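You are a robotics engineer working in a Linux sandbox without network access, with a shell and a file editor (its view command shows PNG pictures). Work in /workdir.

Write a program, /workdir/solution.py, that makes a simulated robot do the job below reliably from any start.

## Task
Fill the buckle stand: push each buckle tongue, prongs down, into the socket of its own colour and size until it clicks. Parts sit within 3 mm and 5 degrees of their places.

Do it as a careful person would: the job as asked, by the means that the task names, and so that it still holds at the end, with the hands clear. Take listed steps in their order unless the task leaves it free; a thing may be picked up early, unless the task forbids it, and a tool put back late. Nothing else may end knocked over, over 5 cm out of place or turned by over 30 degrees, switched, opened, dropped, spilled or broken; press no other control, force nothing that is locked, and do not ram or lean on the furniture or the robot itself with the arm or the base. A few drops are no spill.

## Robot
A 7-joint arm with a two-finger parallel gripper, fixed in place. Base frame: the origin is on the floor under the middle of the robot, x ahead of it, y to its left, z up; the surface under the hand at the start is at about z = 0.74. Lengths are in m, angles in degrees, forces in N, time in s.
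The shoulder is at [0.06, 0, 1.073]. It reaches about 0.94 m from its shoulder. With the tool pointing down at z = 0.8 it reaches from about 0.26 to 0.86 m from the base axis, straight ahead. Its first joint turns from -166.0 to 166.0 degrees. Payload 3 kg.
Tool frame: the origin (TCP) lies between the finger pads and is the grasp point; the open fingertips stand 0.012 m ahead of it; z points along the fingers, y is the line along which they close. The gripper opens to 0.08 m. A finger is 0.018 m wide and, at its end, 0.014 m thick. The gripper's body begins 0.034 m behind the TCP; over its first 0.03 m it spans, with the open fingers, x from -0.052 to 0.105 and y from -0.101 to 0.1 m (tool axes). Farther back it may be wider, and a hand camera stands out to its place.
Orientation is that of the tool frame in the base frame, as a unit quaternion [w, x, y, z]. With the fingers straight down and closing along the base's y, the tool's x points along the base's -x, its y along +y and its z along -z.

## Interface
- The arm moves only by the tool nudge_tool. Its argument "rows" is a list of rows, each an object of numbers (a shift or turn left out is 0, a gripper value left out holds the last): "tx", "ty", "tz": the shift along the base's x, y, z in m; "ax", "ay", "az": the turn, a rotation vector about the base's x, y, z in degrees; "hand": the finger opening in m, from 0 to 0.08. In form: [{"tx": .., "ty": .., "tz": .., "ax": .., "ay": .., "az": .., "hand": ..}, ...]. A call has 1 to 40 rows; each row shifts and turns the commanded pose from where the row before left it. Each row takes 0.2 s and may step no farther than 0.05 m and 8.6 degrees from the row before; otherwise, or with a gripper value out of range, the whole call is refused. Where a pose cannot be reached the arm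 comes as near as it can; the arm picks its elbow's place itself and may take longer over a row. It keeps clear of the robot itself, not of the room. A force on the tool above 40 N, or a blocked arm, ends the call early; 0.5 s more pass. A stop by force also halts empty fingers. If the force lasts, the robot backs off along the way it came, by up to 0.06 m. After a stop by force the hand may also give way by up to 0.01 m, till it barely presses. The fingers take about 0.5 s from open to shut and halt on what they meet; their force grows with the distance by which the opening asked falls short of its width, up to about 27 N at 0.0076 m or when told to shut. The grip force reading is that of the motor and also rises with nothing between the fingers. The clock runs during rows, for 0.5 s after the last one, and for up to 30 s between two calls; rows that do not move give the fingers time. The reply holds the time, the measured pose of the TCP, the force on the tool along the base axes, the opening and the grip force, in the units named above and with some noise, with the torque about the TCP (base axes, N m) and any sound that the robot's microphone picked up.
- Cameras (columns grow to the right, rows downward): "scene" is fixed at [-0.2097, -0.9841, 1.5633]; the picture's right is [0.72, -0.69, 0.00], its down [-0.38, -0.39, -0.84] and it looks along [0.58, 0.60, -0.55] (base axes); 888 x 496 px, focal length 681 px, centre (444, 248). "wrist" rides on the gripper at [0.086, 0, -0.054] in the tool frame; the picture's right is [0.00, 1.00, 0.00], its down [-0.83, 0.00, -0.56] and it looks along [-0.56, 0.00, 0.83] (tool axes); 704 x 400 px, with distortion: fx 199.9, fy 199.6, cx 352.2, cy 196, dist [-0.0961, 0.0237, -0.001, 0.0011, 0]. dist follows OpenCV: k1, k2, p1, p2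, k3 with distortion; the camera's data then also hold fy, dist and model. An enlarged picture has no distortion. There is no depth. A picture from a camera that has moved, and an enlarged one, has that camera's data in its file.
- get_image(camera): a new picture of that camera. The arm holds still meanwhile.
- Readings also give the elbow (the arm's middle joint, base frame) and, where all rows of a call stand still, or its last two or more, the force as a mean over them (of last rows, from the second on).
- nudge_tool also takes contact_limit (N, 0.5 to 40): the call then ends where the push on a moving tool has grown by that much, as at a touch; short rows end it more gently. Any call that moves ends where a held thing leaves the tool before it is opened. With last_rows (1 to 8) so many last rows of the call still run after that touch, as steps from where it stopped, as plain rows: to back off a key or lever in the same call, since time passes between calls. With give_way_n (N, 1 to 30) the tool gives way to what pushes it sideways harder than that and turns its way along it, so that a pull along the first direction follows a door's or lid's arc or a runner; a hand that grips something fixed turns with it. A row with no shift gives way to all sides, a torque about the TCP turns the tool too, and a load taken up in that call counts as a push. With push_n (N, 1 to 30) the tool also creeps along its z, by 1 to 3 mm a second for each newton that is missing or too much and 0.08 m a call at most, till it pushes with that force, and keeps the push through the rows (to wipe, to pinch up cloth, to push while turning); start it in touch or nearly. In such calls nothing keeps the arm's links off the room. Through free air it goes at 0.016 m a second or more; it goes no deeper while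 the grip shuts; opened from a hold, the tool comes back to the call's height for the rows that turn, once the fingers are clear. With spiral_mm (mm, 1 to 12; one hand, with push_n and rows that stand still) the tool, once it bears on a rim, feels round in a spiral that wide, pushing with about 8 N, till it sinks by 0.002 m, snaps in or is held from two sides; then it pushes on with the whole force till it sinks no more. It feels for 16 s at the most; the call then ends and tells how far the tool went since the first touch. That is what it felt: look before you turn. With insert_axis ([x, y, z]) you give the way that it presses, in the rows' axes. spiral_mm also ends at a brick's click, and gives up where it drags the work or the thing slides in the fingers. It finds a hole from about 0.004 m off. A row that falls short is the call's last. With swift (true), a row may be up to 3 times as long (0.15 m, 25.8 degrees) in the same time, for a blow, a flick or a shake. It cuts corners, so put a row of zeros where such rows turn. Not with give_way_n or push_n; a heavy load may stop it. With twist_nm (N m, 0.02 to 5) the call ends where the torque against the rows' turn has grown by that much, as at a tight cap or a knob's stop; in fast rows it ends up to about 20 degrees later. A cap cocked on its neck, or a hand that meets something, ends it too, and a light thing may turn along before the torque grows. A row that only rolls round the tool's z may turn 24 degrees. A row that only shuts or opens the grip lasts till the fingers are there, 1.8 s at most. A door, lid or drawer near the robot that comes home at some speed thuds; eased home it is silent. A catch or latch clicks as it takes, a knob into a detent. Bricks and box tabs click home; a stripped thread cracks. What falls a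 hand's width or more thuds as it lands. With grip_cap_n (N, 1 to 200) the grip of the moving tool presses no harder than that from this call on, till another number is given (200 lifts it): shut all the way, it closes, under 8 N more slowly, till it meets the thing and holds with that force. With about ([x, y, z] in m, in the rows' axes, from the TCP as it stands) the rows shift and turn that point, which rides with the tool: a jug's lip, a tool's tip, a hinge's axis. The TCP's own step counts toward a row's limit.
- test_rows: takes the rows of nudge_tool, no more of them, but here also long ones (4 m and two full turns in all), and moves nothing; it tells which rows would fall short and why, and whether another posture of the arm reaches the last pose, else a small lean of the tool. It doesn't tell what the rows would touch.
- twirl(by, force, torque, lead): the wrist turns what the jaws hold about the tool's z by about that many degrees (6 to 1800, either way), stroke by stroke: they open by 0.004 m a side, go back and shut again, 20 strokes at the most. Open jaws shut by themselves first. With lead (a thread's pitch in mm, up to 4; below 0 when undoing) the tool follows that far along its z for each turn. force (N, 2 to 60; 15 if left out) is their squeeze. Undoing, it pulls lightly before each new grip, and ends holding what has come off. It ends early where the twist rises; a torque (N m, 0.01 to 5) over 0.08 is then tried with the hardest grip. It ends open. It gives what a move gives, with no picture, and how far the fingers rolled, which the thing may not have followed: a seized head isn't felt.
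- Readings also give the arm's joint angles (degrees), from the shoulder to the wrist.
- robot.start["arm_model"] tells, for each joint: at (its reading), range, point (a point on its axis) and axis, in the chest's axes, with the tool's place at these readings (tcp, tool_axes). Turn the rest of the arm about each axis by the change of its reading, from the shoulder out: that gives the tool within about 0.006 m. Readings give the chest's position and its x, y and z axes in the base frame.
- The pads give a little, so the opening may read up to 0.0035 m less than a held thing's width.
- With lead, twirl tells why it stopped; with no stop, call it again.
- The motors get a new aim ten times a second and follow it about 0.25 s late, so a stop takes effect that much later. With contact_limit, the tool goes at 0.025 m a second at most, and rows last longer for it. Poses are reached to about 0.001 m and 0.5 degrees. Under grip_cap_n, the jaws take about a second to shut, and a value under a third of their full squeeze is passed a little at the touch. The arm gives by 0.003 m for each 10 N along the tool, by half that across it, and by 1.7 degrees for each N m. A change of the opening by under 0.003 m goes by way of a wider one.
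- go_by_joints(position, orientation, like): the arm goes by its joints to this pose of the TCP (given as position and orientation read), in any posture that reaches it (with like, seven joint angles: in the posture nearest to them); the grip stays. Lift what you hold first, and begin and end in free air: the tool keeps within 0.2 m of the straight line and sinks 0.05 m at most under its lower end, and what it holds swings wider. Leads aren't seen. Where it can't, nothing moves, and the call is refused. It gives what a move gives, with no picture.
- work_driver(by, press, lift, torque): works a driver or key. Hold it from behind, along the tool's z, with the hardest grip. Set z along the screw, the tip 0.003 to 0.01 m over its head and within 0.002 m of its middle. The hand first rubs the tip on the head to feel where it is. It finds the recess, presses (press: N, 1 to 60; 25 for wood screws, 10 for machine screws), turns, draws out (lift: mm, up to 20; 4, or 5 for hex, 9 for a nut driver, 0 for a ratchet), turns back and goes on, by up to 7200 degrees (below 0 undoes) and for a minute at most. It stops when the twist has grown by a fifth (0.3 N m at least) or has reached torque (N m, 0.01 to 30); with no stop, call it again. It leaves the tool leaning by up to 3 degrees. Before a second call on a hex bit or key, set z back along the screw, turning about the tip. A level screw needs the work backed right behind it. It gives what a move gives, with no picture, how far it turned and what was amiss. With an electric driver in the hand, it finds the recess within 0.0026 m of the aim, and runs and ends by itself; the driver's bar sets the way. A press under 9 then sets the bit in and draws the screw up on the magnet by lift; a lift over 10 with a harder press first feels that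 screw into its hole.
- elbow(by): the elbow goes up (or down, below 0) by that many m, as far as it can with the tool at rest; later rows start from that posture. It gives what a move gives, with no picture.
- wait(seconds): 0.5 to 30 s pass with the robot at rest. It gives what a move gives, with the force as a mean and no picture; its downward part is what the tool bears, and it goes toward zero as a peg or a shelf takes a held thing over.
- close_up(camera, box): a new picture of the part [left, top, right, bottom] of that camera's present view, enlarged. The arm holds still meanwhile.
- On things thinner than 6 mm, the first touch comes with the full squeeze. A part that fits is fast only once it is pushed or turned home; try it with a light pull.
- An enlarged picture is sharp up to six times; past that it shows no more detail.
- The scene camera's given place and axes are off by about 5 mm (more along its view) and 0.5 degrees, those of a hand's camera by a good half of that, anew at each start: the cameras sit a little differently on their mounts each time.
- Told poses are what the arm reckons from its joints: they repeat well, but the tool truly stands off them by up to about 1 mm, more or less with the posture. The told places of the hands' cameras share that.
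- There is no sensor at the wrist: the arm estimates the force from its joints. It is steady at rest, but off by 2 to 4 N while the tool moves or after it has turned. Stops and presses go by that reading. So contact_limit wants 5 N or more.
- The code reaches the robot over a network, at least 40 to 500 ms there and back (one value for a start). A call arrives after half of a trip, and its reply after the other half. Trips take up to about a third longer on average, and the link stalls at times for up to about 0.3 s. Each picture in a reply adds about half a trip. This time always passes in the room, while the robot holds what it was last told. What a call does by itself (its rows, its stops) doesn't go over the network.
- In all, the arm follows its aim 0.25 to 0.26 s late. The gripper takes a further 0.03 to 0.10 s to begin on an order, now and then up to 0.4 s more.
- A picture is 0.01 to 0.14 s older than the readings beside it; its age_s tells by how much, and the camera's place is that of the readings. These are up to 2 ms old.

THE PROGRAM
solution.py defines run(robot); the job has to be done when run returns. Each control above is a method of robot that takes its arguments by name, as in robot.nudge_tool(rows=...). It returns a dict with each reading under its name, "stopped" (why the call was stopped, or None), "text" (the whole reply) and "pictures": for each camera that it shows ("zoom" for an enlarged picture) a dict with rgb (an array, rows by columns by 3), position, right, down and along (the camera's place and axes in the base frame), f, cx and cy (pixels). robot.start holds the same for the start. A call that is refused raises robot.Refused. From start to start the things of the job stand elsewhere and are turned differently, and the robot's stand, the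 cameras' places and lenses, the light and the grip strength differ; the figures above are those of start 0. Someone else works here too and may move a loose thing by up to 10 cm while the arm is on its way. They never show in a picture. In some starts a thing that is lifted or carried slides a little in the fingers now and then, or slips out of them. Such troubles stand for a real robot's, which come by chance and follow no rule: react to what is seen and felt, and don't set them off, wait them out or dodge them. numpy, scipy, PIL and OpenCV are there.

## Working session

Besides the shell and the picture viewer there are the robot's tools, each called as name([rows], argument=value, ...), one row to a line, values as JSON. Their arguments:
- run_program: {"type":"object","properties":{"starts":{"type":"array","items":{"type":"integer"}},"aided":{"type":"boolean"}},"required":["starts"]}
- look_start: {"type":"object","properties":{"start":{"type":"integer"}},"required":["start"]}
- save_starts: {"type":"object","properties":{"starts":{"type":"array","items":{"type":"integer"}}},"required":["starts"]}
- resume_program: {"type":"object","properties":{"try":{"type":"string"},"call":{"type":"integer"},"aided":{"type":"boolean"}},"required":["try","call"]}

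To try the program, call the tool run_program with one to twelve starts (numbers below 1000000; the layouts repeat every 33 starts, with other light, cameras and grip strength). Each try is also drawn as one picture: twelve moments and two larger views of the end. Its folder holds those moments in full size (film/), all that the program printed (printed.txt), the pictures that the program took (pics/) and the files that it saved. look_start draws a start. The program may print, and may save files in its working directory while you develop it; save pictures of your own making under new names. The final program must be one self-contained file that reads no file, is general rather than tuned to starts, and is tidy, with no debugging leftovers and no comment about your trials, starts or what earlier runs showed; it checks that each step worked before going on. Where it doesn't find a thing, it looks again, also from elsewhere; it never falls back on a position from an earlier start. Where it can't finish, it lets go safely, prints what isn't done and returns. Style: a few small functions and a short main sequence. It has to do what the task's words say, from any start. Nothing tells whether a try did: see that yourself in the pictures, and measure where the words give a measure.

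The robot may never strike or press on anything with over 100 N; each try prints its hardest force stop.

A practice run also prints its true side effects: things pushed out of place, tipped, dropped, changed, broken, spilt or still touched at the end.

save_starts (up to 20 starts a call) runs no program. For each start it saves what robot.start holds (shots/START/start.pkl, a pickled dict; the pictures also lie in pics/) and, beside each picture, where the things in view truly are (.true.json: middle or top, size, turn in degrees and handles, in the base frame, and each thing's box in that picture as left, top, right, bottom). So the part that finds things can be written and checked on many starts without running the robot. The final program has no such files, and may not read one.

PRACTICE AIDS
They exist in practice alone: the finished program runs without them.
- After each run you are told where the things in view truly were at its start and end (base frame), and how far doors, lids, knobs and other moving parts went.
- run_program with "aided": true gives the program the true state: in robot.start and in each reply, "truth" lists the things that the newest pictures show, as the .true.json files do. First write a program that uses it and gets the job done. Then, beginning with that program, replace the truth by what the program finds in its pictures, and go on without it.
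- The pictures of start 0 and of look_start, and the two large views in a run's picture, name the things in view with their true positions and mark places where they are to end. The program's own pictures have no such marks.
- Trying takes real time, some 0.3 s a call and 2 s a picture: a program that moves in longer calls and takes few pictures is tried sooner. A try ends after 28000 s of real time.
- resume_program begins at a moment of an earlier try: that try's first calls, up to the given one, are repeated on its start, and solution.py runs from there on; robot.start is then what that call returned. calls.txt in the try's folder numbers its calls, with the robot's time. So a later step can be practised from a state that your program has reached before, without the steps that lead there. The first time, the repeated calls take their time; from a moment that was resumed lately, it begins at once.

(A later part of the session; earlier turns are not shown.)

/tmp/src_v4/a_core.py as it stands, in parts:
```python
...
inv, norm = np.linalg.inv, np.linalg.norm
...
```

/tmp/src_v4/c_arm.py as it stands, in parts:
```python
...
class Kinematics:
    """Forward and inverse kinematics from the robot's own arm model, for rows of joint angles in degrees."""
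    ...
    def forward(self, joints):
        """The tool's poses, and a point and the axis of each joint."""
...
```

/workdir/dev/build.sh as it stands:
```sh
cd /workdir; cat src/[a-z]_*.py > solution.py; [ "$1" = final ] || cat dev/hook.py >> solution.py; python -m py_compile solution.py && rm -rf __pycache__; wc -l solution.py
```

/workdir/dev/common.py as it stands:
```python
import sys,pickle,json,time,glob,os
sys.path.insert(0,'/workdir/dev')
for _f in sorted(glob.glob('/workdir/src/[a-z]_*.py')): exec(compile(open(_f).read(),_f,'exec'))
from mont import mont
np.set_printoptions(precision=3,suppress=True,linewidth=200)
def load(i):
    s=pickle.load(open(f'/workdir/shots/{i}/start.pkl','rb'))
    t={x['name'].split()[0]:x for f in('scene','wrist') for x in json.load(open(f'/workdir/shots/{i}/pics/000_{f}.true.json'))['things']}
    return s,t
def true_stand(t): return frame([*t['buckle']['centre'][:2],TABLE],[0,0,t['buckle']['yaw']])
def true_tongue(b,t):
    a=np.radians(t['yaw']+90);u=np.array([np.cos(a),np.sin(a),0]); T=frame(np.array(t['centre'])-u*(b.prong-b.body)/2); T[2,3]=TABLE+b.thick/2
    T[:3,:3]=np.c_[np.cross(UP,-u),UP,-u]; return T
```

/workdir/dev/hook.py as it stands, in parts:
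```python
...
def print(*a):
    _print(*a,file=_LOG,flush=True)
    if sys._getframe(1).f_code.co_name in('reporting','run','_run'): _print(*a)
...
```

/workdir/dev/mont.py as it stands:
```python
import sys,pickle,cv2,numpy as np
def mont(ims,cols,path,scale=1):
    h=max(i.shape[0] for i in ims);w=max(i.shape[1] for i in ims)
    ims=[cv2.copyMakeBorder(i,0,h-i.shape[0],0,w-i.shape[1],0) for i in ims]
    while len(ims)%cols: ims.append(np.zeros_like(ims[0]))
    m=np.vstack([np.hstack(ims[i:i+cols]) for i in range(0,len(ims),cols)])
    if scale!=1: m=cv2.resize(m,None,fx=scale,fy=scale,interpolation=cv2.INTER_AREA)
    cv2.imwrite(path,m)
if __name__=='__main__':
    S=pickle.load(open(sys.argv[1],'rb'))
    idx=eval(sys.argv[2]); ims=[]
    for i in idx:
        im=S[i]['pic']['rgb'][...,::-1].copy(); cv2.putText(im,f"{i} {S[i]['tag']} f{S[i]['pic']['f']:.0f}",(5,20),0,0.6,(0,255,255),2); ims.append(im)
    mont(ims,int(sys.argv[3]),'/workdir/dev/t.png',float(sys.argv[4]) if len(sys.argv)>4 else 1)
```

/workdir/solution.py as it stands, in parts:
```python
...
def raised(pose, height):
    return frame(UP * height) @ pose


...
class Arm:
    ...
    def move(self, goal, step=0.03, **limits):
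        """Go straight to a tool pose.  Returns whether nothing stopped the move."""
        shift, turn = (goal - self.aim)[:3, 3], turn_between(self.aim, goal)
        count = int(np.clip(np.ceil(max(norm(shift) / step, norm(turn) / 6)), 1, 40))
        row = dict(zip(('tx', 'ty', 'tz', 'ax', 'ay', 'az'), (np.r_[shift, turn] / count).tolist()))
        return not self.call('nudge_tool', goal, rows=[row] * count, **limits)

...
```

View /workdir/runs/029_start127/film.png

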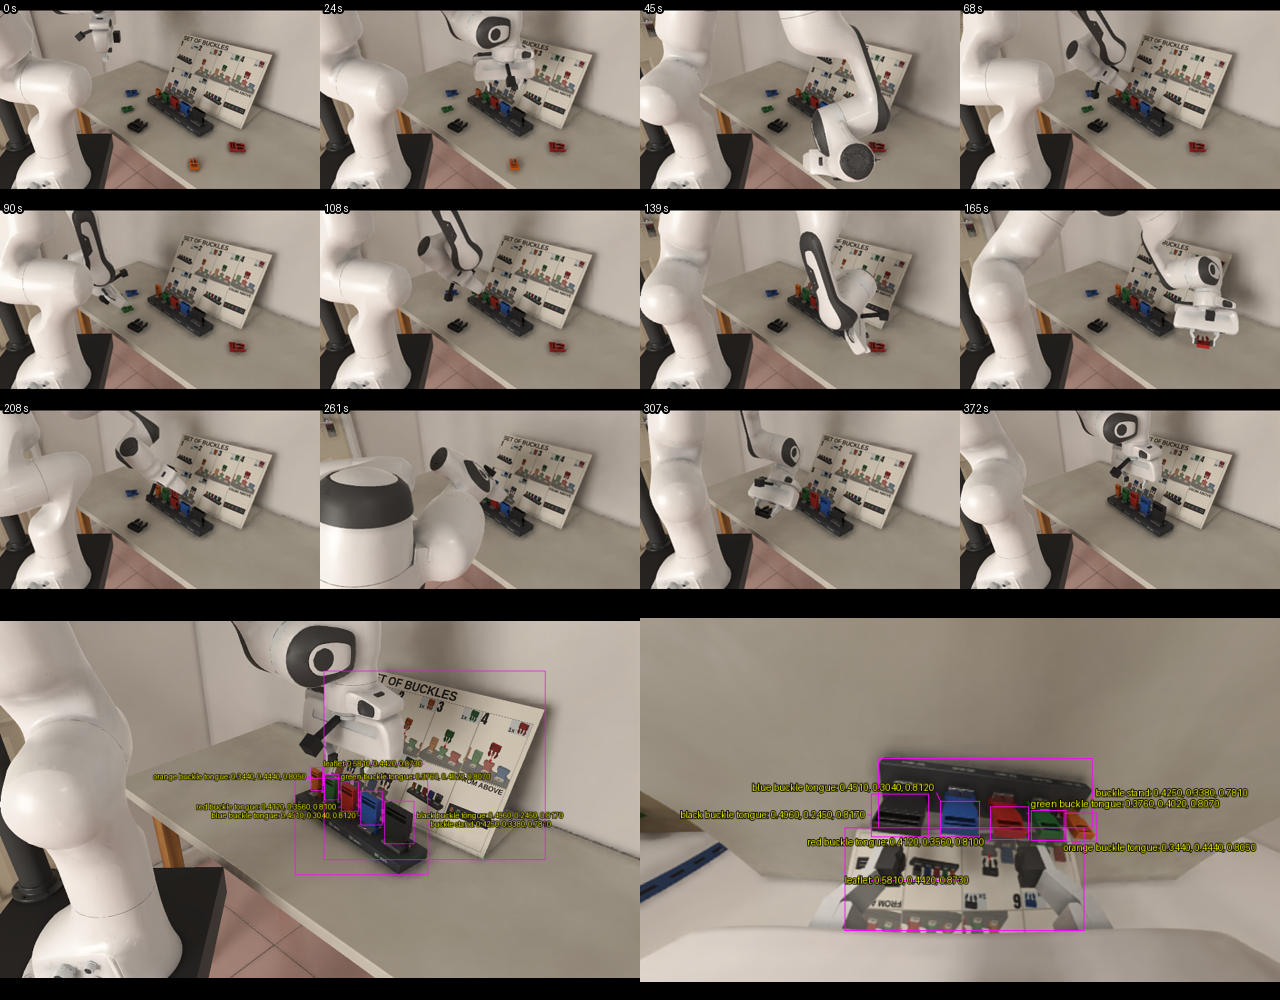

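save_starts(starts=[1009,1042,1075,1108,1141,1174,1207,1240,1273,1306,1002,1035,1068,1010,1043,1076,995,1028,1018,1051])

```text
shots/1009: start.pkl, pics/000_scene.true.json, pics/000_wrist.true.json
shots/1042: start.pkl, pics/000_scene.true.json, pics/000_wrist.true.json
shots/1075: start.pkl, pics/000_scene.true.json, pics/000_wrist.true.json
shots/1108: start.pkl, pics/000_scene.true.json, pics/000_wrist.true.json
shots/1141: start.pkl, pics/000_scene.true.json, pics/000_wrist.true.json
shots/1174: start.pkl, pics/000_scene.true.json, pics/000_wrist.true.json
shots/1207: start.pkl, pics/000_scene.true.json, pics/000_wrist.true.json
shots/1240: start.pkl, pics/000_scene.true.json, pics/000_wrist.true.json
shots/1273: start.pkl, pics/000_scene.true.json, pics/000_wrist.true.json
shots/1306: start.pkl, pics/000_scene.true.json, pics/000_wrist.true.json
shots/1002: start.pkl, pics/000_scene.true.json, pics/000_wrist.true.json
shots/1035: start.pkl, pics/000_scene.true.json, pics/000_wrist.true.json
shots/1068: start.pkl, pics/000_scene.true.json, pics/000_wrist.true.json
shots/1010: start.pkl, pics/000_scene.true.json, pics/000_wrist.true.json
shots/1043: start.pkl, pics/000_scene.true.json, pics/000_wrist.true.json
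shots/1076: start.pkl, pics/000_scene.true.json, pics/000_wrist.true.json
shots/995: start.pkl, pics/000_scene.true.json, pics/000_wrist.true.json
shots/1028: start.pkl, pics/000_scene.true.json, pics/000_wrist.true.json
shots/1018: start.pkl, pics/000_scene.true.json, pics/000_wrist.true.json
shots/1051: start.pkl, pics/000_scene.true.json, pics/000_wrist.true.json
```

```bash
cd /workdir; python - <<'E'
exec(open('/workdir/dev/common.py').read())
M=np.array([-.15,.16])
for i in sorted((int(x) for x in os.listdir('shots') if int(x)>100),key=lambda i:(i%33,i)):
    s,t=load(i); K=Kinematics(s); q=np.array(s['joint angles']); T,P,A=K.forward(q[None]); a,b=P[0,3,:2],P[0,5,:2]; u=(b-a)/norm(b-a)
    print(i,i%33,q.round().astype(int),np.array(s['position']),'mast left of forearm by %.3f'%(u[0]*(M-a)[1]-u[1]*(M-a)[0]),np.array(s['pictures']['scene']['position']))
E
```

```text
995 5 [ 64 -11  24 126   5  64  85] [0.07  0.496 1.095] mast left of forearm by 0.195 [ 0.634 -0.163  1.621]
1028 5 [ 65 -22  27 143  12  58  84] [0.035 0.424 1.052] mast left of forearm by 0.165 [ 0.785 -0.614  1.642]
1002 12 [ 52  -3   1 126   0  56  52] [0.379 0.412 1.042] mast left of forearm by 0.264 [-0.306  0.321  1.214]
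1035 12 [ 32 -17   1 136   0  61  33] [0.436 0.245 1.08 ] mast left of forearm by 0.246 [-0.479  0.291  1.633]
1068 12 [ 60  -6   2 128   0  59  62] [0.298 0.446 1.062] mast left of forearm by 0.260 [ 0.774 -0.279  1.466]
1009 19 [ 55 -19  46 140  17  55  90] [-0.038  0.441  1.029] mast left of forearm by 0.122 [0.887 0.183 1.393]
1042 19 [ 60  -3   0 124   0  59  60] [0.323 0.452 1.059] mast left of forearm by 0.262 [-0.327  0.269  1.386]
1075 19 [103 -15  10 133   3  62 112] [-0.128  0.423  1.086] mast left of forearm by 0.119 [0.878 0.047 1.854]
1108 19 [ 50 -17  53 134  16  58  93] [-0.069  0.461  1.045] mast left of forearm by 0.111 [0.751 0.328 1.595]
1141 19 [ 81  -2  18 134   1  48  98] [-0.017  0.495  0.991] mast left of forearm by 0.180 [0.749 0.072 1.447]
1174 19 [ 51  -4   1 125   0  60  51] [0.386 0.406 1.064] mast left of forearm by 0.264 [0.906 0.349 1.471]
1207 19 [ 65 -10   0 139   0  50  65] [0.256 0.422 1.01 ] mast left of forearm by 0.257 [0.769 0.071 1.445]
1240 19 [ 83 -12  28 131   6  60 108] [-0.129  0.447  1.066] mast left of forearm by 0.113 [0.712 0.27  1.615]
1273 19 [ 67 -25   1 150   1  55  68] [0.202 0.365 1.038] mast left of forearm by 0.251 [ 1.031 -0.085  2.19 ]
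1306 19 [ 76 -27   7 152   4  54  80] [0.102 0.377 1.027] mast left of forearm by 0.215 [0.871 0.235 1.461]
1010 20 [ 31 -22  61 128  21  64  81] [0.    0.485 1.077] mast left of forearm by 0.115 [ 0.505 -0.379  1.36 ]
1043 20 [ 22 -21   2 153   1  47  23] [0.419 0.158 0.992] mast left of forearm by 0.226 [-0.281  0.5    1.36 ]
1076 20 [ 74 -16   0 143   0  53  74] [0.183 0.419 1.025] mast left of forearm by 0.246 [ 0.644 -0.279  1.421]
1018 28 [ 22 -35   1 151   1  64  22] [0.388 0.14  1.079] mast left of forearm by 0.224 [-0.315  0.376  1.455]
1051 28 [ 12 -21   1 145   1  56  12] [0.464 0.093 1.045] mast left of forearm by 0.199 [-0.338  0.531  1.35 ]
```

```bash
cd /workdir; bash dev/build.sh; cat >> solution.py <<'E'


_find = find_fixtures
def find_fixtures(arm):
    found = _find(arm)
    arm.move(raised(arm.pose, 0.5))
    return found
E
python -m py_compile solution.py; rm -rf __pycache__
```

```text
1123 solution.py
```

run_program(starts=[118], aided=true)

```text
start 118: the program ran to its end; ended at 2469 s after 3620 calls; force stops 2, the hardest at 40 N; side effects: none; picture: runs/032_start118/film.png
truly, at the start (base frame, m): buckle stand middle [0.343, 0.634, 0.781], turned -10.0 degrees; orange buckle tongue middle [0.596, 0.465, 0.746], turned 38.0 degrees; green buckle tongue middle [0.107, 0.568, 0.746], turned -50.0 degrees; red buckle tongue middle [0.589, 0.616, 0.747], turned -4.0 degrees; blue buckle tongue middle [0.03, 0.617, 0.747], turned -17.0 degrees; black buckle tongue middle [0.228, 0.46, 0.748], turned -36.0 degrees
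truly, at the end (base frame, m): buckle stand middle [0.342, 0.637, 0.781], turned -10.0 degrees; orange buckle tongue middle [0.211, 0.66, 0.805], turned 170.0 degrees; green buckle tongue middle [0.263, 0.651, 0.807], turned 170.0 degrees; red buckle tongue middle [0.32, 0.641, 0.81], turned 170.0 degrees; blue buckle tongue middle [0.384, 0.63, 0.812], turned 170.0 degrees; black buckle tongue middle [0.457, 0.617, 0.817], turned 170.0 degrees; leaflet middle [0.28, 0.829, 0.873], turned 0.0 degrees
The orange tongue: the tongue keeps moving
The orange tongue: the tongue keeps moving
The orange tongue: the tongue keeps moving
The orange tongue: the tongue keeps moving
The green tongue: the arm was stopped on its way
The green tongue: the tongue keeps moving
The green tongue: the tongue keeps moving
The green tongue: the tongue keeps moving
The red tongue: the tongue keeps moving
The black tongue: the tongue does not settle over its socket
All five tongues are home.
```

```bash
cd /workdir; head -24 runs/031_start118/log.txt | cut -c1-330; grep -c REFUSED runs/031_start118/log.txt
```

```text
head: cannot open 'runs/031_start118/log.txt' for reading: No such file or directory
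grep: runs/031_start118/log.txt: No such file or directory
```

```bash
cd /workdir; ls -d runs/03*; head -16 runs/032_start118/log.txt | cut -c1-400; grep -c REFUSED runs/032_start118/log.txt; grep -n -i -E "force on the tool (above|rose|exceed)|blocked|40 N" runs/032_start118/log.txt | cut -c1-420 | head
```

```text
runs/030_start118
runs/032_start118
   2 scene survey/survey/find_f/find_f fit stand 0.93 moved [ 0.1 -0.1  0.1] [-0. -0. -0.]
3 t7 survey/survey/find_f/move 17x{tz0.0294} p[-0.178 0.3697 1.2267] e[ 0.5 -0.3 -313.9] F[-0.7 0.3 -1.1] g0.0801 q[ 55 -39 49 117 28 91 97]   ["out of reach, approached as far as the arm can: row 7 (row 7: the arm would meet the robot's body; short by 0.02 m and 0.0 degrees)"]
4 REFUSED [ 58 -24  41 123  20  83  82]
5 REFUSED [ 56 -32  45 120  24  87  90]
6 REFUSED [ 56 -35  47 118  26  89  94]
7 t10 survey/survey/lookou/travel/swing/swing/swing/move 11x{tx0.0025, ty0.0013, tz-0.0297, ax-0.1418, ay0.1052, az0.1717} p[-0.1503 0.3839 0.9002] e[ 0.5 -0.9 -314.2] F[-1.1 -0.5 0.4] g0.0801 q[ 30 -52 90 143 65 62 72]   
8 REFUSED [ 56 -32  45 120  24  87  90]
9 t12 survey/survey/lookou/travel/swing/swing/swing/move 2x{tx0.013, ty0.0066, tz-0.0082, ax-0.889, ay0.5371, az1.1304} p[-0.1254 0.3976 0.8837] e[ -0.6 -0.4 -314.4] F[-1.1 -0.3 -1.2] g0.0801 q[ 23 -62 92 141 73 71 62]   
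10 REFUSED [ 58 -24  41 123  20  83  82]
11 REFUSED [ 41 -43  66 132  46  77  72]
12 t14 survey/survey/lookou/travel/swing/swing/swing/move 5x{tx-0.0092, ty-0.0004, tz-0.0266, ax0.07, ay0.8937, az1.5712} p[-0.1692 0.3955 0.7554] e[ 1.8 -0.6 -309.7] F[-2.4 -1.5 0.8] g0.0798 q[ 14 -66 112 135 92 63 51] stopped in row 5: the force on the tool passed its limit at 40 N (the readings are from after the stop); the c  ['stops so far: 1, the hardest at 40 N']
13 REFUSED [ 58 -24  41 123  20  83  82]
14 t18 survey/survey/lookou/travel/swing/swing/swing/move 14x{tx0.0067, ty0.0016, tz0.0286, ax-0.3074, ay-0.174, az-0.1887} p[-0.075 0.4185 1.1556] e[1. 0.1 0.4] F[-0.4 -0.2 -0.7] g0.0801 q[ -2 -83 53 116 63 127 43]   ['stops so far: 1, the hardest at 40 N']
15 REFUSED [ 60 -10  30 125  12  73  67]
16 REFUSED [ 29 -47  42 121  38 100  55]
17 REFUSED [ 14 -65  47 119  51 114  49]
2035
11:12 t14 survey/survey/lookou/travel/swing/swing/swing/move 5x{tx-0.0092, ty-0.0004, tz-0.0266, ax0.07, ay0.8937, az1.5712} p[-0.1692 0.3955 0.7554] e[ 1.8 -0.6 -309.7] F[-2.4 -1.5 0.8] g0.0798 q[ 14 -66 112 135 92 63 51] stopped in row 5: the force on the tool passed its limit at 40 N (the readings are from after the stop); the c  ['stops so far: 1, the hardest at 40 N']
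13:14 t18 survey/survey/lookou/travel/swing/swing/swing/move 14x{tx0.0067, ty0.0016, tz0.0286, ax-0.3074, ay-0.174, az-0.1887} p[-0.075 0.4185 1.1556] e[1. 0.1 0.4] F[-0.4 -0.2 -0.7] g0.0801 q[ -2 -83 53 116 63 127 43]   ['stops so far: 1, the hardest at 40 N']
17:18 t20 survey/survey/lookou/travel/swing/swing/swing/move 3x{tx0.0082, ty-0.0098, tz0.0245, ax2.2674, ay0.9027, az0.0594} p[-0.0584 0.3982 1.2051] e[ -7.1 9.3 -23.7] F[-4.1 -0.3 1.1] g0.0801 q[-13 -91 41 115 67 140 35]   ["out of reach, approached as far as the arm can: row 3 (row 3: the arm would meet the robot's body; short by 0.026 m and 2.0 degrees)", 'stops so far: 1, the hardest at 40 N']
19:20 t22 survey/survey/lookou/travel/swing/swing/swing/move 2x{tx0.0247, ty0.0012, tz0.0061, ax0.5983, ay1.3679, az0.1836} p[-0.0503 0.3988 1.2073] e[-48.4 7.5 -33.8] F[-0.6 -0.6 -0.5] g0.0801 q[-15 -92 40 115 68 141 33]   ["out of reach, approached as far as the arm can: row 1 (row 1: the arm would meet the robot's body; short by 0.017 m and 1.0 degrees)", 'stops so far: 1, the hardest at 40 N']
22:23 t23 survey/survey/lookou/travel/swing/swing/swing/move 3x{tx0.0145, ty-0.01, tz0.0123, ax0.9298, ay1.0697, az-1.296} p[-0.0501 0.3987 1.2075] e[-91.7 37.4 -70.5] F[ 0.7 -0.4 -0.5] g0.0801 q[-15 -92 40 115 68 141 33]   ["out of reach, approached as far as the arm can: row 1 (row 1: the arm would meet the robot's body; short by 0.021 m and 2.0 degrees)", 'stops so far: 1, the hardest at 40 N']
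24:25 t25 survey/survey/lookou/travel/swing/swing/swing/move 8x{tx-0.002, ty0.0132, tz-0.0243, ax-1.3933, ay-0.6457, az1.5276} p[-0.065 0.4961 1.0294] e[-90.8 29.3 -54.1] F[-1.6 -0.4 -0.3] g0.0801 q[ -7 -81 73 112 67 114 37]   ["out of reach, approached as far as the arm can: row 8 (row 8: the arm would meet the robot's body; short by 0.018 m and 1.0 degrees)", 'stops so far: 1, the hardest at 40 N']
28:29 t27 survey/survey/lookou/travel/swing/swing/swing/move 5x{tx-0.0176, ty-0.0004, tz0.0208, ax2.2111, ay-0.9383, az1.1247} p[-0.153 0.4931 1.1331] e[-90.9 28.1 -54.6] F[-1.9 0.3 0.3] g0.0801 q[ 1 -80 63 104 66 113 43]   ['stops so far: 1, the hardest at 40 N']
30:31 t29 survey/survey/lookou/travel/swing/swing/swing/move 4x{tx0.0199, ty-0.0023, tz0.0138, ax1.4896, ay1.2386, az-0.1208} p[-0.0734 0.4837 1.1886] e[-90.9 28.1 -54.2] F[-1.2 1. 0.5] g0.0801 q[ -4 -81 54 110 68 116 33]   ['stops so far: 1, the hardest at 40 N']
33:34 t31 survey/survey/lookou/travel/swing/swing/swing/move 3x{tx0.0183, ty-0.0056, tz0.0151, ax1.6986, ay0.9871, az-1.287} p[-0.0362 0.4724 1.2199] e[-108.6 33.7 -68.1] F[-2.9 0.8 1.4] g0.0801 q[-13 -86 46 112 73 124 28]   ["out of reach, approached as far as the arm can: row 3 (row 3: the arm would meet the robot's body; short by 0.023 m and 2.0 degrees)", 'stops so far: 1, the hardest at 40 N']
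35:36 t33 survey/survey/lookou/travel/swing/swing/swing/move 10x{tx0.0055, ty0.0077, tz-0.0276, ax-1.8085, ay-0.3394, az0.8701} p[-0.0113 0.5058 1.0988] e[-138.9 -9.4 87.1] F[-2.6 1.6 -0.2] g0.0801 q[ -8 -81 64 116 69 108 26]   ["out of reach, approached as far as the arm can: row 5 (row 5: the arm would meet the robot's body; short by 0.018 m and 1.0 degrees)", 'stops so far: 1, the hardest at 40 N']
```

```bash
cd /workdir; grep -B1 -A3 REFUSED runs/025_start4/log.txt | cut -c1-200; grep -h "out of reach" runs/0[12]*/log.txt | grep -v "t[0-9]* .*swing/move" | cut -c1-330 | head -5; grep -l "out of reach" runs/0*/log.txt; python - <<'E'
exec(open('/workdir/dev/common.py').read())
K=Kinematics(load(19)[0]); M=np.array([-.15,.16]); print(load(19)[0]['arm_model']['range'])
q0=np.array([54.5,-37.8,62.8,139,36.5,65.5,94.3]); q1=q0+[25,0,0,0,0,0,0]; q2=q1.copy(); q2[[3,5]]=30,10; q3=q2.copy(); q3[1:3]=0
for a,b in ((q0,q1),(q1,q2),(q2,q3)):
    for q in np.linspace(a,b,6)[1:]:
        T,P,A=K.forward(q[None]); pts=np.vstack([np.linspace(P[0,3],P[0,5],30),np.linspace(P[0,5],T[0,:3,3],15)]); d=norm(pts[:,:2]-M,axis=1)
        print(q.round().astype(int),'tcp',T[0,:3,3],'nearest %.3f at z %.2f'%(d.min(),pts[d.argmin(),2]))
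E
```

```text
130 t186 travel/swing/swing [ 59 -14 -78 148 143 -11 -98] p[ 0.4082 -0.1547 0.9031] e[-0.1 0.3 0.2] F[-2.4 -1.1 -2.4] g0.0396 q[ 58 -14 -74 150 134 -11 -87]   
131 REFUSED [  85   11  -80  146  148  -23 -134]
132 t188 travel/swing/swing/swing/swing [ 71 -2 -77 148 141 -17 -111] p[ 0.4015 -0.1221 0.9016] e[0.1 0.5 0.2] F[-0.6 -1.5 -1.3] g0.0396 q[ 72 -3 -77 149 136 -18 -104]   
133 t189 travel/swing/swing/swing/swing [ 85 11 -80 146 148 -23 -134] p[ 0.3983 -0.0894 0.9171] e[-0.2 0.2 -0.1] F[-2.4 -0.9 -2.7] g0.0396 q[ 83 9 -76 148 141 -24 -126]   
134 t191 travel/swing/swing [ 74 22 -77 150 152 22 -134] p[ 0.4981 -0.0883 0.8767] e[-0.3 -0.1 -0.5] F[-2.9 -0.6 -4. ] g0.0396 q[ 76 24 -78 150 151 24 -130]   
runs/019_start11/log.txt
runs/029_start118/log.txt
runs/032_start118/log.txt
[[-164.0, 164.0], [-99.0, 99.0], [-164.0, 164.0], [6.0, 174.0], [-164.0, 164.0], [-33.0, 179.0], [-209.0, 119.0]]
[ 60 -38  63 139  36  66  94] tcp [-0.21   0.347  1.041] nearest 0.016 at z 1.27
[ 64 -38  63 139  36  66  94] tcp [-0.239  0.323  1.041] nearest 0.035 at z 1.27
[ 70 -38  63 139  36  66  94] tcp [-0.266  0.295  1.041] nearest 0.055 at z 1.27
[ 74 -38  63 139  36  66  94] tcp [-0.291  0.266  1.041] nearest 0.076 at z 1.27
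[ 80 -38  63 139  36  66  94] tcp [-0.312  0.234  1.041] nearest 0.098 at z 1.26
[ 80 -38  63 117  36  54  94] tcp [-0.462  0.237  1.233] nearest 0.161 at z 1.36
[ 80 -38  63  95  36  43  94] tcp [-0.545  0.153  1.458] nearest 0.219 at z 1.44
[ 80 -38  63  74  36  32  94] tcp [-0.537 -0.002  1.668] nearest 0.278 at z 1.48
[ 80 -38  63  52  36  21  94] tcp [-0.432 -0.195  1.819] nearest 0.324 at z 1.40
[ 80 -38  63  30  36  10  94] tcp [-0.247 -0.381  1.878] nearest 0.326 at z 1.35
[ 80 -30  50  30  36  10  94] tcp [-0.182 -0.24   1.951] nearest 0.290 at z 1.37
[ 80 -23  38  30  36  10  94] tcp [-0.106 -0.099  1.995] nearest 0.256 at z 1.55
[ 80 -15  25  30  36  10  94] tcp [-0.025  0.036  2.01 ] nearest 0.176 at z 2.01
[80 -8 13 30 36 10 94] tcp [0.058 0.159 2.001] nearest 0.192 at z 1.78
[80  0  0 30 36 10 94] tcp [0.14  0.267 1.973] nearest 0.236 at z 1.50
```

```bash
cd /workdir && ls runs | tail -5 && cat src/e_robot.py && cat /tmp/sub.py
```

```text
029_start129
029_start130
029_start132
030_start118
032_start118
# ---------------------------------------------------------------- the robot

class Arm:
    """The robot's controls, cameras and latest readings.  load is the buckle in the hand, held its pose there."""

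    def __init__(self, robot):
        self.robot, self.model, self.load, self.held = robot, Kinematics(robot.start), None, None
        self.latched = False
        self.note(robot.start)
        self.aim, self.offsets = self.pose, {'wrist': np.eye(4), 'scene': np.eye(4)}
        self.mount = inv(self.pose) @ View(robot.start['pictures']['wrist']).pose

    def note(self, reply):
        self.pose = frame(reply['position'])
        self.pose[:3, :3] = Rotation.from_quat(np.roll(reply['orientation'], -1)).as_matrix()
        self.joints, self.gap = np.array(reply['joint angles']), reply['finger_gap']
        self.force = np.array(reply['contact_force'])
        self.listen(reply)

    def listen(self, reply):
        """A buckle snaps as its catch takes and pops as it lets go."""
        sound = reply['text'].partition('heard:')[2]
        self.latched = (self.latched or 'snap' in sound or 'click' in sound) and 'pop' not in sound

    def call(self, control, goal, **arguments):
        """Use a control that takes the tool to a goal, and check that what was held is still there."""
        reply = getattr(self.robot, control)(**arguments)
        self.note(reply)
        if reply['stopped']:
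            way = (goal - self.aim)[:3, 3] + 1e-9
            on_line = frame(way * ((self.pose - goal)[:3, 3] @ way) / (way @ way)) @ goal
            goal = on_line if near(on_line, self.pose, 0.004, 2) else self.pose
        self.aim = goal
        if self.load and (self.gap < 0.006 or 'left the tool' in (reply['stopped'] or '')):
            self.load = None
            raise Trouble('it has slipped out of the fingers')
        return reply['stopped']

    def move(self, goal, step=0.03, **limits):
        """Go straight to a tool pose.  Returns whether nothing stopped the move."""
        shift, turn = (goal - self.aim)[:3, 3], turn_between(self.aim, goal)
        count = int(np.clip(np.ceil(max(norm(shift) / step, norm(turn) / 6)), 1, 40))
        row = dict(zip(('tx', 'ty', 'tz', 'ax', 'ay', 'az'), (np.r_[shift, turn] / count).tolist()))
        return not self.call('nudge_tool', goal, rows=[row] * count, **limits)

    def grip(self, opening):
        self.load = None
        self.call('nudge_tool', self.aim, rows=[{'hand': min(float(opening), 0.08)}])

    def swing(self, joints, halvings=2):
        """Go to a posture.  A step that is refused is halved, and at last made as a straight move."""
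        goal = self.model.forward(joints[None])[0][0]
        turn = np.roll(Rotation.from_matrix(goal[:3, :3]).as_quat(), 1)
        try:
            if self.call('go_by_joints', goal, position=goal[:3, 3].tolist(), orientation=turn.tolist(),
                         like=joints.tolist()):
                raise Trouble('the arm was stopped on its way')
        except self.robot.Refused:
            if halvings:
                self.swing((self.joints + joints) / 2, halvings - 1)
                self.swing(joints, halvings - 1)
            else:
                self.move(goal)

    def travel(self, room, postures):
        """Go by a clear way to one of the postures."""
        hand = hand_spheres(self.gap)
        if self.load:
            hand = np.vstack([hand, [*apply(self.held, self.load.middle), 0.035]])
        for joints in route(self.model, room, self.joints, postures, hand, self.load):
            self.swing(joints)

    def look(self, camera, points=None):
        """A view through a camera, enlarged around the points if there are any."""
        lens = self.robot.start['pictures'][camera]
        size = np.array(lens['rgb'].shape[1::-1])
        corners = np.r_[0, 0, size]
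        if points is not None:
            eye = (self.pose @ self.mount if camera == 'wrist' else View(lens).pose) @ self.offsets[camera]
            matrix = np.array([[lens['f'], 0, lens['cx']], [0, lens.get('fy', lens['f']), lens['cy']], [0, 0, 1]])
            pixels = cv2.projectPoints(apply(inv(eye), points), np.zeros(3), np.zeros(3), matrix, lens.get('dist'))[0]
            corners = np.r_[(pixels.min(0)[0] - 12).clip(0, size - 40), (pixels.max(0)[0] + 12).clip(40, size)]
        reply = self.robot.close_up(camera=camera, box=corners.tolist())
        self.listen(reply)
        view = View(reply['pictures']['zoom'], self.offsets[camera])
        if camera == 'wrist':
            self.pose = view.pose @ inv(self.mount @ self.offsets[camera])
        return view


def sub(f,a,b):
    f='/workdir/src/'+f; s=open(f).read(); assert s.count(a)==1,(f,a,s.count(a)); open(f,'w').write(s.replace(a,b))
```

```bash
cd /workdir && cat src/c_arm.py && cat src/f_job.py
```

```text
# ---------------------------------------------------------------- the arm

FOREARM = np.array([(0, 10, 60), (0, 75, 58), (70, 80, 42), (140, 60, 45), (210, 15, 62), (290, 0, 65)]) * MM


def hand_spheres(gap):
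    """Spheres (x, y, z, radius) in tool axes that cover the fingers, the hand and its camera."""
    finger = min(gap, 0.08) / 2 / MM
    spheres = [(93, 0, -64, 20), (55, 0, -80, 12), (0, 0, -130, 46), (0, 0, -180, 55), (0, 0, -220, 52)]
    for side in (-1, 1):
        spheres += [(0, side * (finger + 7), 1, 10), (0, side * (finger + 17), -22, 12), (-45, side * 11, -53, 9),
                    (0, side * 76, -112, 27), (0, side * 89, -47, 13)]
        spheres += [(0, side * min(y, 102 - r), z, r) for y in (12, 36, 58, 79) for z, r in ((-56, 23), (-82, 27))]
    return np.array(spheres) * MM


def fingertips(gap):
    """The corners, in tool axes, of boxes around the two dark fingertips."""
    return [box((-12, 12), (side * (gap / 2 / MM - 2), side * (gap / 2 / MM + 17)), (-14, 14)) for side in (-1, 1)]


class Kinematics:
    """Forward and inverse kinematics from the robot's own arm model, for rows of joint angles in degrees."""

    def __init__(self, start):
        model, chest = start['arm_model'], pose_from(start['chest position'], start['chest axes'])
        self.at, (self.low, self.high) = np.array(model['at']), np.transpose(model['range']) + [[6], [-6]]
        self.low[2:4], self.high[2], self.high[5] = (-80, 36), 80, 130  # elbow up and bent, hand off the forearm
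        self.points, self.axes = apply(chest, model['point']), np.array(model['axis']) @ chest[:3, :3].T
        self.axes /= norm(self.axes, axis=1)[:, None]
        self.tool = chest @ pose_from(model['tcp'], model['tool_axes'])

    def forward(self, joints):
        """The tool's poses, and a point and the axis of each joint."""
        vectors = (self.axes * (joints - self.at)[..., None]).reshape(-1, 3)
        links = np.tile(np.eye(4), (len(joints), 7, 1, 1))
        links[..., :3, :3] = Rotation.from_rotvec(vectors, degrees=True).as_matrix().reshape(-1, 7, 3, 3)
        links[..., :3, 3:] = (np.eye(3) - links[..., :3, :3]) @ self.points[..., None]
        for index in range(1, 7):
            links[:, index] = links[:, index - 1] @ links[:, index]
        points, axes = ((links[..., :3, :3] @ v[..., None])[..., 0] for v in (self.points, self.axes))
        return links[:, 6] @ self.tool, points + links[..., :3, 3], axes

    def spheres(self, joints, hand):
        """For each posture, spheres (x, y, z, radius) that cover the hand and the forearm."""
        return np.array([np.vstack([placed(pose, hand), [*points[3], 0.11],
                                    np.c_[points[5] + FOREARM[:, :2] @ [-axes[4], axes[5]], FOREARM[:, 2]]])
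                         for pose, points, axes in zip(*self.forward(joints))])

    def strain(self, joints):
        """For each joint, a measure that grows toward its limits."""
        return np.exp((joints - self.high) / 15) + np.exp((self.low - joints) / 15)

    def solve(self, goals, joints, stiffness=0.3, easing=0):
        """Postures near the given ones for these poses, and which are reached.  Stiffness 0: their places only."""
        for count in range(easing + 15):
            poses, points, axes = self.forward(joints)
            turns = Rotation.from_matrix(goals[..., :3, :3] @ poses[:, :3, :3].mT).as_rotvec()
            error = np.c_[goals[..., :3, 3] - poses[:, :3, 3], stiffness * turns][..., None]
            slopes = np.dstack([np.cross(axes, poses[:, None, :3, 3] - points), stiffness * axes]).mT
            ease = (self.strain(joints - 1) - self.strain(joints + 1))[..., None] * 2 * (count < easing)
            for _ in range(2):
                damped = slopes @ slopes.mT + 3e-4 * np.eye(6)
                step = np.degrees(ease + slopes.mT @ np.linalg.solve(damped, error - slopes @ ease))[..., 0]
                slopes = slopes * ~(((joints <= self.low) & (step < 0)) | ((joints >= self.high) & (step > 0)))[:, None]
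            step *= 20 / np.abs(step).max(1, keepdims=True).clip(20)
            joints = (joints + step).clip(self.low, self.high)
        return joints, norm(error[..., 0], axis=1) < MM

    def postures(self, *goals):
        """The different postures at the last of these poses from which the arm can pass through them all."""
        heading = np.degrees(np.arctan2(*(goals[0][:3, 3] - self.points[0])[1::-1]))
        joints = np.array([(heading, 45, 0, 95, forearm, 20, roll) for forearm in (0, 70, -70, 135, -135)
                           for roll in (70, 0, -90, -170)])
        joints, good = self.solve(goals[0], joints, easing=35)
        for goal in goals[1:]:
            before = joints
            joints, reached = self.solve(goal, joints)
            good &= reached & (np.abs(joints - before).max(1) < 35)
        found = []
        for posture in sorted(joints[good], key=lambda posture: self.strain(posture).sum()):
            if all(np.abs(posture - other).max() > 25 for other in found):
                found.append(posture)
        return found


# ---------------------------------------------------------------- looking round

def find_fixtures(arm):
    """The stand and the leaflet.  If they aren't seen, the arm swings out of the way and it looks again."""
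    home = arm.joints
    for swing, camera in itertools.product((0, 30, -30), ('scene', 'wrist')):
        if abs(arm.joints[0] - home[0] - swing) > 5:
            arm.swing(home + np.eye(7)[0] * swing)
        view = arm.look(camera)
        stand, score = stand_fit(view, [stand_guess(view)])
        if score > 0.5:
            stand, _ = stand_fit(arm.look(camera, apply(stand, stand_shape().corners)), [stand])
            leaflet = leaflet_guess(view, stand @ frame(turn=UP * 180 * (stand[:3, 1] @ stand[:3, 3] < 0)))
            if leaflet is not None:
                return camera, view.pose, stand, leaflet
    raise Trouble('the stand and its leaflet were not found')


def lookout(arm, room, across, turn):
    """Go where the hand camera overlooks the table in front of the stand."""
    tool = room.leaflet @ frame((across, -0.16, 0.2), UP * (turn - 90)) @ frame(turn=(180, 0, 0))
    arm.travel(room, arm.model.postures(tool))


def viewpoints(arm, room):
    """Each camera in turn: first with the arm where it is, then with the arm at places along the table."""
    yield from ('wrist', 'scene')
    if not arm.load:
        arm.grip(0.08)
    for across, turn in ((0, 0), (-0.2, 30), (0.2, -30), (-0.2, -60), (0.2, 60)):
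        with contextlib.suppress(Trouble):
            lookout(arm, room, across, turn)
            yield from ('wrist', 'scene')


def survey(arm):
    """Find the stand, the leaflet and the tongues, and true up both cameras on the stand."""
    camera, eye, seen, leaflet = find_fixtures(arm)
    room, sightings = Room(level(seen), level(leaflet)), []
    for across, turn in ((-0.05, -50), (0, 0), (0.05, 50)):
        lookout(arm, room, across, turn)
        view = arm.look('wrist', apply(room.stand, stand_shape().corners))
        stand, score = stand_fit(view, [room.stand, stand_guess(view)])
        if score > 0.6:
            sightings.append((view.pose, stand))
    if not sightings:
        raise Trouble('the hand camera does not see the stand')
    arm.offsets['wrist'], room.stand = camera_offset(sightings)
    room.leaflet = level(room.stand @ inv(seen) @ leaflet)
    if camera == 'scene':
        arm.offsets['scene'] = inv(eye) @ room.stand @ inv(seen) @ eye
    for camera in ('wrist', 'scene'):
        spot_tongues(arm, room, camera)
    return room


def spot_stand(room, view):
    """Note the stand's new place if that fits clearly better than the old one.  Returns whether all of it was seen."""
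    reach = view.pixels(room.stand[:3, 3], 3 * MM)
    _, old = fit(view, stand_shape(room.filled), room.stand, (2, 2, 2, 0.3, 0.3, 0.5), reach)
    pose, score = stand_fit(view, [room.stand, stand_guess(view)], room.filled)
    seen = score > 0.6 and view.shows(pose, BASE) == 1
    if seen and score > old + 0.15:
        room.stand = level(pose)
    return seen


def spot_tongues(arm, room, camera, wanted=None):
    """Look once, and measure the wanted tongue and any that lies where none was known.  Returns whether it was seen."""
    view, found = arm.look(camera), False
    spot_stand(room, view)
    for buckle in [b for b in BUCKLES if b not in room.filled]:
        hidden = [apply(room.leaflet, LEAFLET), apply(room.stand, buckle.column(False))]
        if buckle.colour == 'black':
            hidden += [apply(room.stand, SHADED_BASE)] + [apply(arm.pose, tip) for tip in fingertips(arm.gap)]
        known = apply(room.loose[buckle], buckle.middle) if buckle in room.loose else room.stand[:3, 3]
        places = [place for place, area in view.patches(buckle.colour, TABLE + buckle.thick / 2, hidden)
                  if 0.15 < area / buckle.width / (buckle.body + buckle.prong) < 3 and room.on_table(place)]
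        for place in sorted(places, key=lambda place: norm(place - known))[:3]:
            if buckle is not wanted and buckle in room.loose and norm(place - known) < 0.02:
                break
            pose, score = tongue_guess(arm.look(camera, place + box((-40, 40), (-40, 40), (0,))), buckle, place)
            if score > 0.5:
                room.loose[buckle], found = pose, found or buckle is wanted
                room.seen_table.append(apply(pose, buckle.tongue.corners))
                break
    return found


def find_tongue(arm, room, buckle):
    if not any(spot_tongues(arm, room, camera, buckle) for camera in viewpoints(arm, room)):
        raise Trouble('the tongue was not found')


def find_stand(arm, room):
    if not any(spot_stand(room, arm.look(camera)) for camera in viewpoints(arm, room)):
        raise Trouble('the stand was not found')


def measure_held(arm):
    """Measure the tongue's pose in the hand, where it may have slid or turned between the pads."""
    view, fits = arm.look('wrist', apply(arm.pose @ arm.held, arm.load.tongue.corners * 1.15)), []
    turns, slides = (0, 15, -15, 30, -30), (0, 0.007, -0.007)
    guesses = [arm.pose @ frame((x, 0, z), (0, turn, 0)) @ arm.held for turn in turns for x in slides for z in slides]
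    guesses += [arm.pose @ frame(turn=arm.held[:3, 1] * turn) @ arm.held for turn in turns[1:]]
    for guess in guesses:
        fits.append(fit(view, arm.load.tongue, guess, (4, 4, 4, 6, 3, 3), view.pixels(guess[:3, 3], 3 * MM)))
        if best(fits)[1] > 0.75:
            break
    pose, score = best(fits)
    if score < 0.5:
        raise Trouble('it cannot be made out in the hand')
    arm.held = inv(arm.pose) @ pose


def measure_socket(arm, room, buckle):
    """Measure the stand around one socket.  Returns whether it is still where it was."""
    view = arm.look('wrist', apply(room.stand, box((-100, 100), (-30, 30), (20, 80)) + buckle.mouth * (1, 0, 0)))
    shape, unit = stand_shape(room.filled, base=False), view.pixels(apply(room.stand, buckle.mouth), 2.5 * MM)
    pose, score = best(fit(view, shape, room.stand, (3 * k, 3 * k, 1.5, 0.1, 0.1, 0.7 * k), unit * k) for k in (1, 3))
    if score > 0.5:
        room.stand = pose
    return score > 0.5


# ---------------------------------------------------------------- the job

def pick(arm, room, buckle):
    """Pick a tongue up, once it has been seen from right above to lie where the grasp was planned."""
    if not spot_tongues(arm, room, 'scene', buckle):
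        find_tongue(arm, room, buckle)
    for _ in range(5):
        planned = room.loose[buckle]
        tool, opening, postures = plan_pick(arm.model, room, buckle)
        if abs(arm.gap - min(opening, 0.08)) > 0.003:
            arm.grip(opening)
        arm.travel(room, postures)
        find_tongue(arm, room, buckle)
        height, tool = tool[2, 3], room.loose[buckle] @ inv(planned) @ tool
        tool[2, 3] = height
        if near(raised(tool, LIFT), arm.pose, 0.004, 4) and room.clearance(buckle)(descent(tool, opening)) > -0.002:
            break
    else:
        raise Trouble('the tongue keeps moving')
    arm.move(raised(tool, 0.025))
    if not arm.move(tool, 0.004, contact_limit=8) and not near(arm.pose, tool, 0.003, 3):
        raise Trouble('the hand touched something on its way down')
    arm.grip(0)
    if arm.gap < 0.006:
        raise Trouble('the fingers shut on nothing')
    place = apply(room.loose[buckle], buckle.middle)
    pose, score = tongue_guess(arm.look('wrist', place + box((-35, 35), (-35, 35), (0,))), buckle, place)
    arm.load, arm.held = buckle, inv(arm.pose) @ (pose if score > 0.5 else room.loose[buckle])
    arm.move(raised(tool, LIFT))
    measure_held(arm)


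def lay_down(arm, room, buckle):
    """Lay the held tongue on the table, if possible where it is easy to pick up again."""
    opening = min(arm.gap + 0.018, 0.08)
    with reporting(f'Laying the {buckle.colour} tongue down'):
        arm.travel(room, plan_lay_down(arm.model, room, buckle, arm.held, opening)
                   or plan_lay_down(arm.model, room, buckle, arm.held, opening, leans=()))
    if arm.load:
        height = apply(arm.pose @ arm.held, buckle.tongue.corners)[:, 2].min() - TABLE
        arm.move(raised(arm.pose, -height - 0.003), 0.003, contact_limit=6)
        room.loose[buckle] = arm.pose @ arm.held
        arm.grip(opening)


def let_go(arm, room, buckle):
    """Put down what is still held, and lift the empty hand off the table."""
    if arm.load:
        lay_down(arm, room, buckle)
    if arm.pose[2, 3] < TABLE + LIFT:
        if arm.gap < buckle.width + 0.005:
            arm.grip(buckle.width + 0.012)
        arm.move(raised(arm.pose, LIFT))


def align(arm, room, buckle):
    """Bring the prongs just above the socket.  Returns the tool pose at which the tongue is home."""
    for _ in range(6):
        measure_held(arm)
        if not suits_socket(arm.held):
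            raise Trouble('the tongue has turned in the fingers')
        if not measure_socket(arm, room, buckle):
            arm.move(raised(arm.pose, LIFT))
            find_stand(arm, room)
            arm.travel(room, socket_approaches(arm.model, room, buckle, arm.held))
            continue
        home = room.seat(buckle, arm.held) @ inv(arm.held)
        hover = raised(home, buckle.prong + 0.006)
        if near(arm.pose, hover, 0.002, 1.5):
            return home
        arm.move(hover)
    raise Trouble('the tongue does not settle over its socket')


def enter(arm, room, buckle, home):
    """Feel the prongs into the socket's mouth.  Returns whether they are in."""
    for aside in (0, 0.8, -0.8, 1.6, -1.6):
        line = frame(room.stand[:3, 1] * aside * MM) @ home
        arm.move(raised(line, buckle.prong + 0.003))
        arm.move(raised(line, buckle.prong - 0.012), 0.002, contact_limit=7)
        if arm.pose[2, 3] < home[2, 3] + buckle.prong - 0.006:
            return True
    return False


def press(arm, home):
    """Push the tongue down by stages until it clicks, and try it with a light pull.  Returns whether it is fast."""
    arm.latched = False
    for depth in np.arange(0.002, 0.02, 0.004):
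        arm.move(raised(arm.aim, home[2, 3] - depth - arm.aim[2, 3]), 0.003, contact_limit=25)
        if arm.latched or arm.force[2] > 25:
            break
    seated = arm.pose
    arm.move(raised(seated, 0.001), 0.001)
    risen = arm.pose[2, 3] - seated[2, 3]
    arm.move(seated)
    return arm.latched and risen < 0.0005


def release(arm, buckle):
    """Open the hand and draw it back.  Returns whether the catch has held."""
    arm.grip(buckle.width + 0.008)
    arm.move(arm.aim @ frame(UP * -0.05))
    return arm.latched


def push_home(arm, room, buckle):
    """Make one try at the socket.  Returns whether the tongue is fast in it, with the hand drawn back."""
    try:
        home = align(arm, room, buckle)
        return enter(arm, room, buckle, home) and press(arm, home) and release(arm, buckle)
    except Trouble:
        if arm.load:
            raise
        return False


def draw_out(arm, room, buckle):
    """Lift a tongue that is not fast out of its socket, gripping it again if it has left the hand."""
    home = room.seat(buckle, arm.held) @ inv(arm.held)
    if not arm.load:
        arm.grip(buckle.width + 0.008)
        arm.move(home, 0.005, contact_limit=8)
        arm.grip(0)
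        arm.load = buckle
    arm.move(raised(arm.pose, home[2, 3] + buckle.prong + 0.01 - arm.pose[2, 3]), 0.005)


def insert(arm, room, buckle):
    """Put the held tongue into its socket until it is fast."""
    for _ in range(TRIES):
        if push_home(arm, room, buckle):
            room.filled.append(buckle)
            del room.loose[buckle]
            return
        draw_out(arm, room, buckle)
    raise Trouble('it does not click home')


def fill(arm, room, buckle):
    """Pick a tongue up and, if the hand can take it there as it is held, put it into its socket."""
    pick(arm, room, buckle)
    postures = socket_approaches(arm.model, room, buckle, arm.held)
    if postures:
        arm.travel(room, postures)
        insert(arm, room, buckle)


def attempt(step, arm, room, buckle):
    """Try a step with one tongue.  If that is still held afterwards, it is laid where it is easier to grip."""
    for action in (step, let_go):
        with reporting(f'The {buckle.colour} tongue'):
            action(arm, room, buckle)


def run(robot):
    arm, filled = Arm(robot), []
    with reporting('Stopped'):
        room = survey(arm)
        filled = room.filled
        for buckle in BUCKLES:
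            if hemmed_in(arm.model, room, buckle):
                attempt(pick, arm, room, buckle)
        for _ in range(ROUNDS):
            for buckle, _ in itertools.product(BUCKLES, range(TRIES)):
                if buckle not in filled:
                    attempt(fill, arm, room, buckle)
            lookout(arm, room, 0, 0)
            if len(filled) == len(BUCKLES):
                break
    missing = ', '.join(buckle.colour for buckle in BUCKLES if buckle not in filled)
    print(f'Not done. Sockets still to fill: {missing}.' if missing else 'All five tongues are home.')
```

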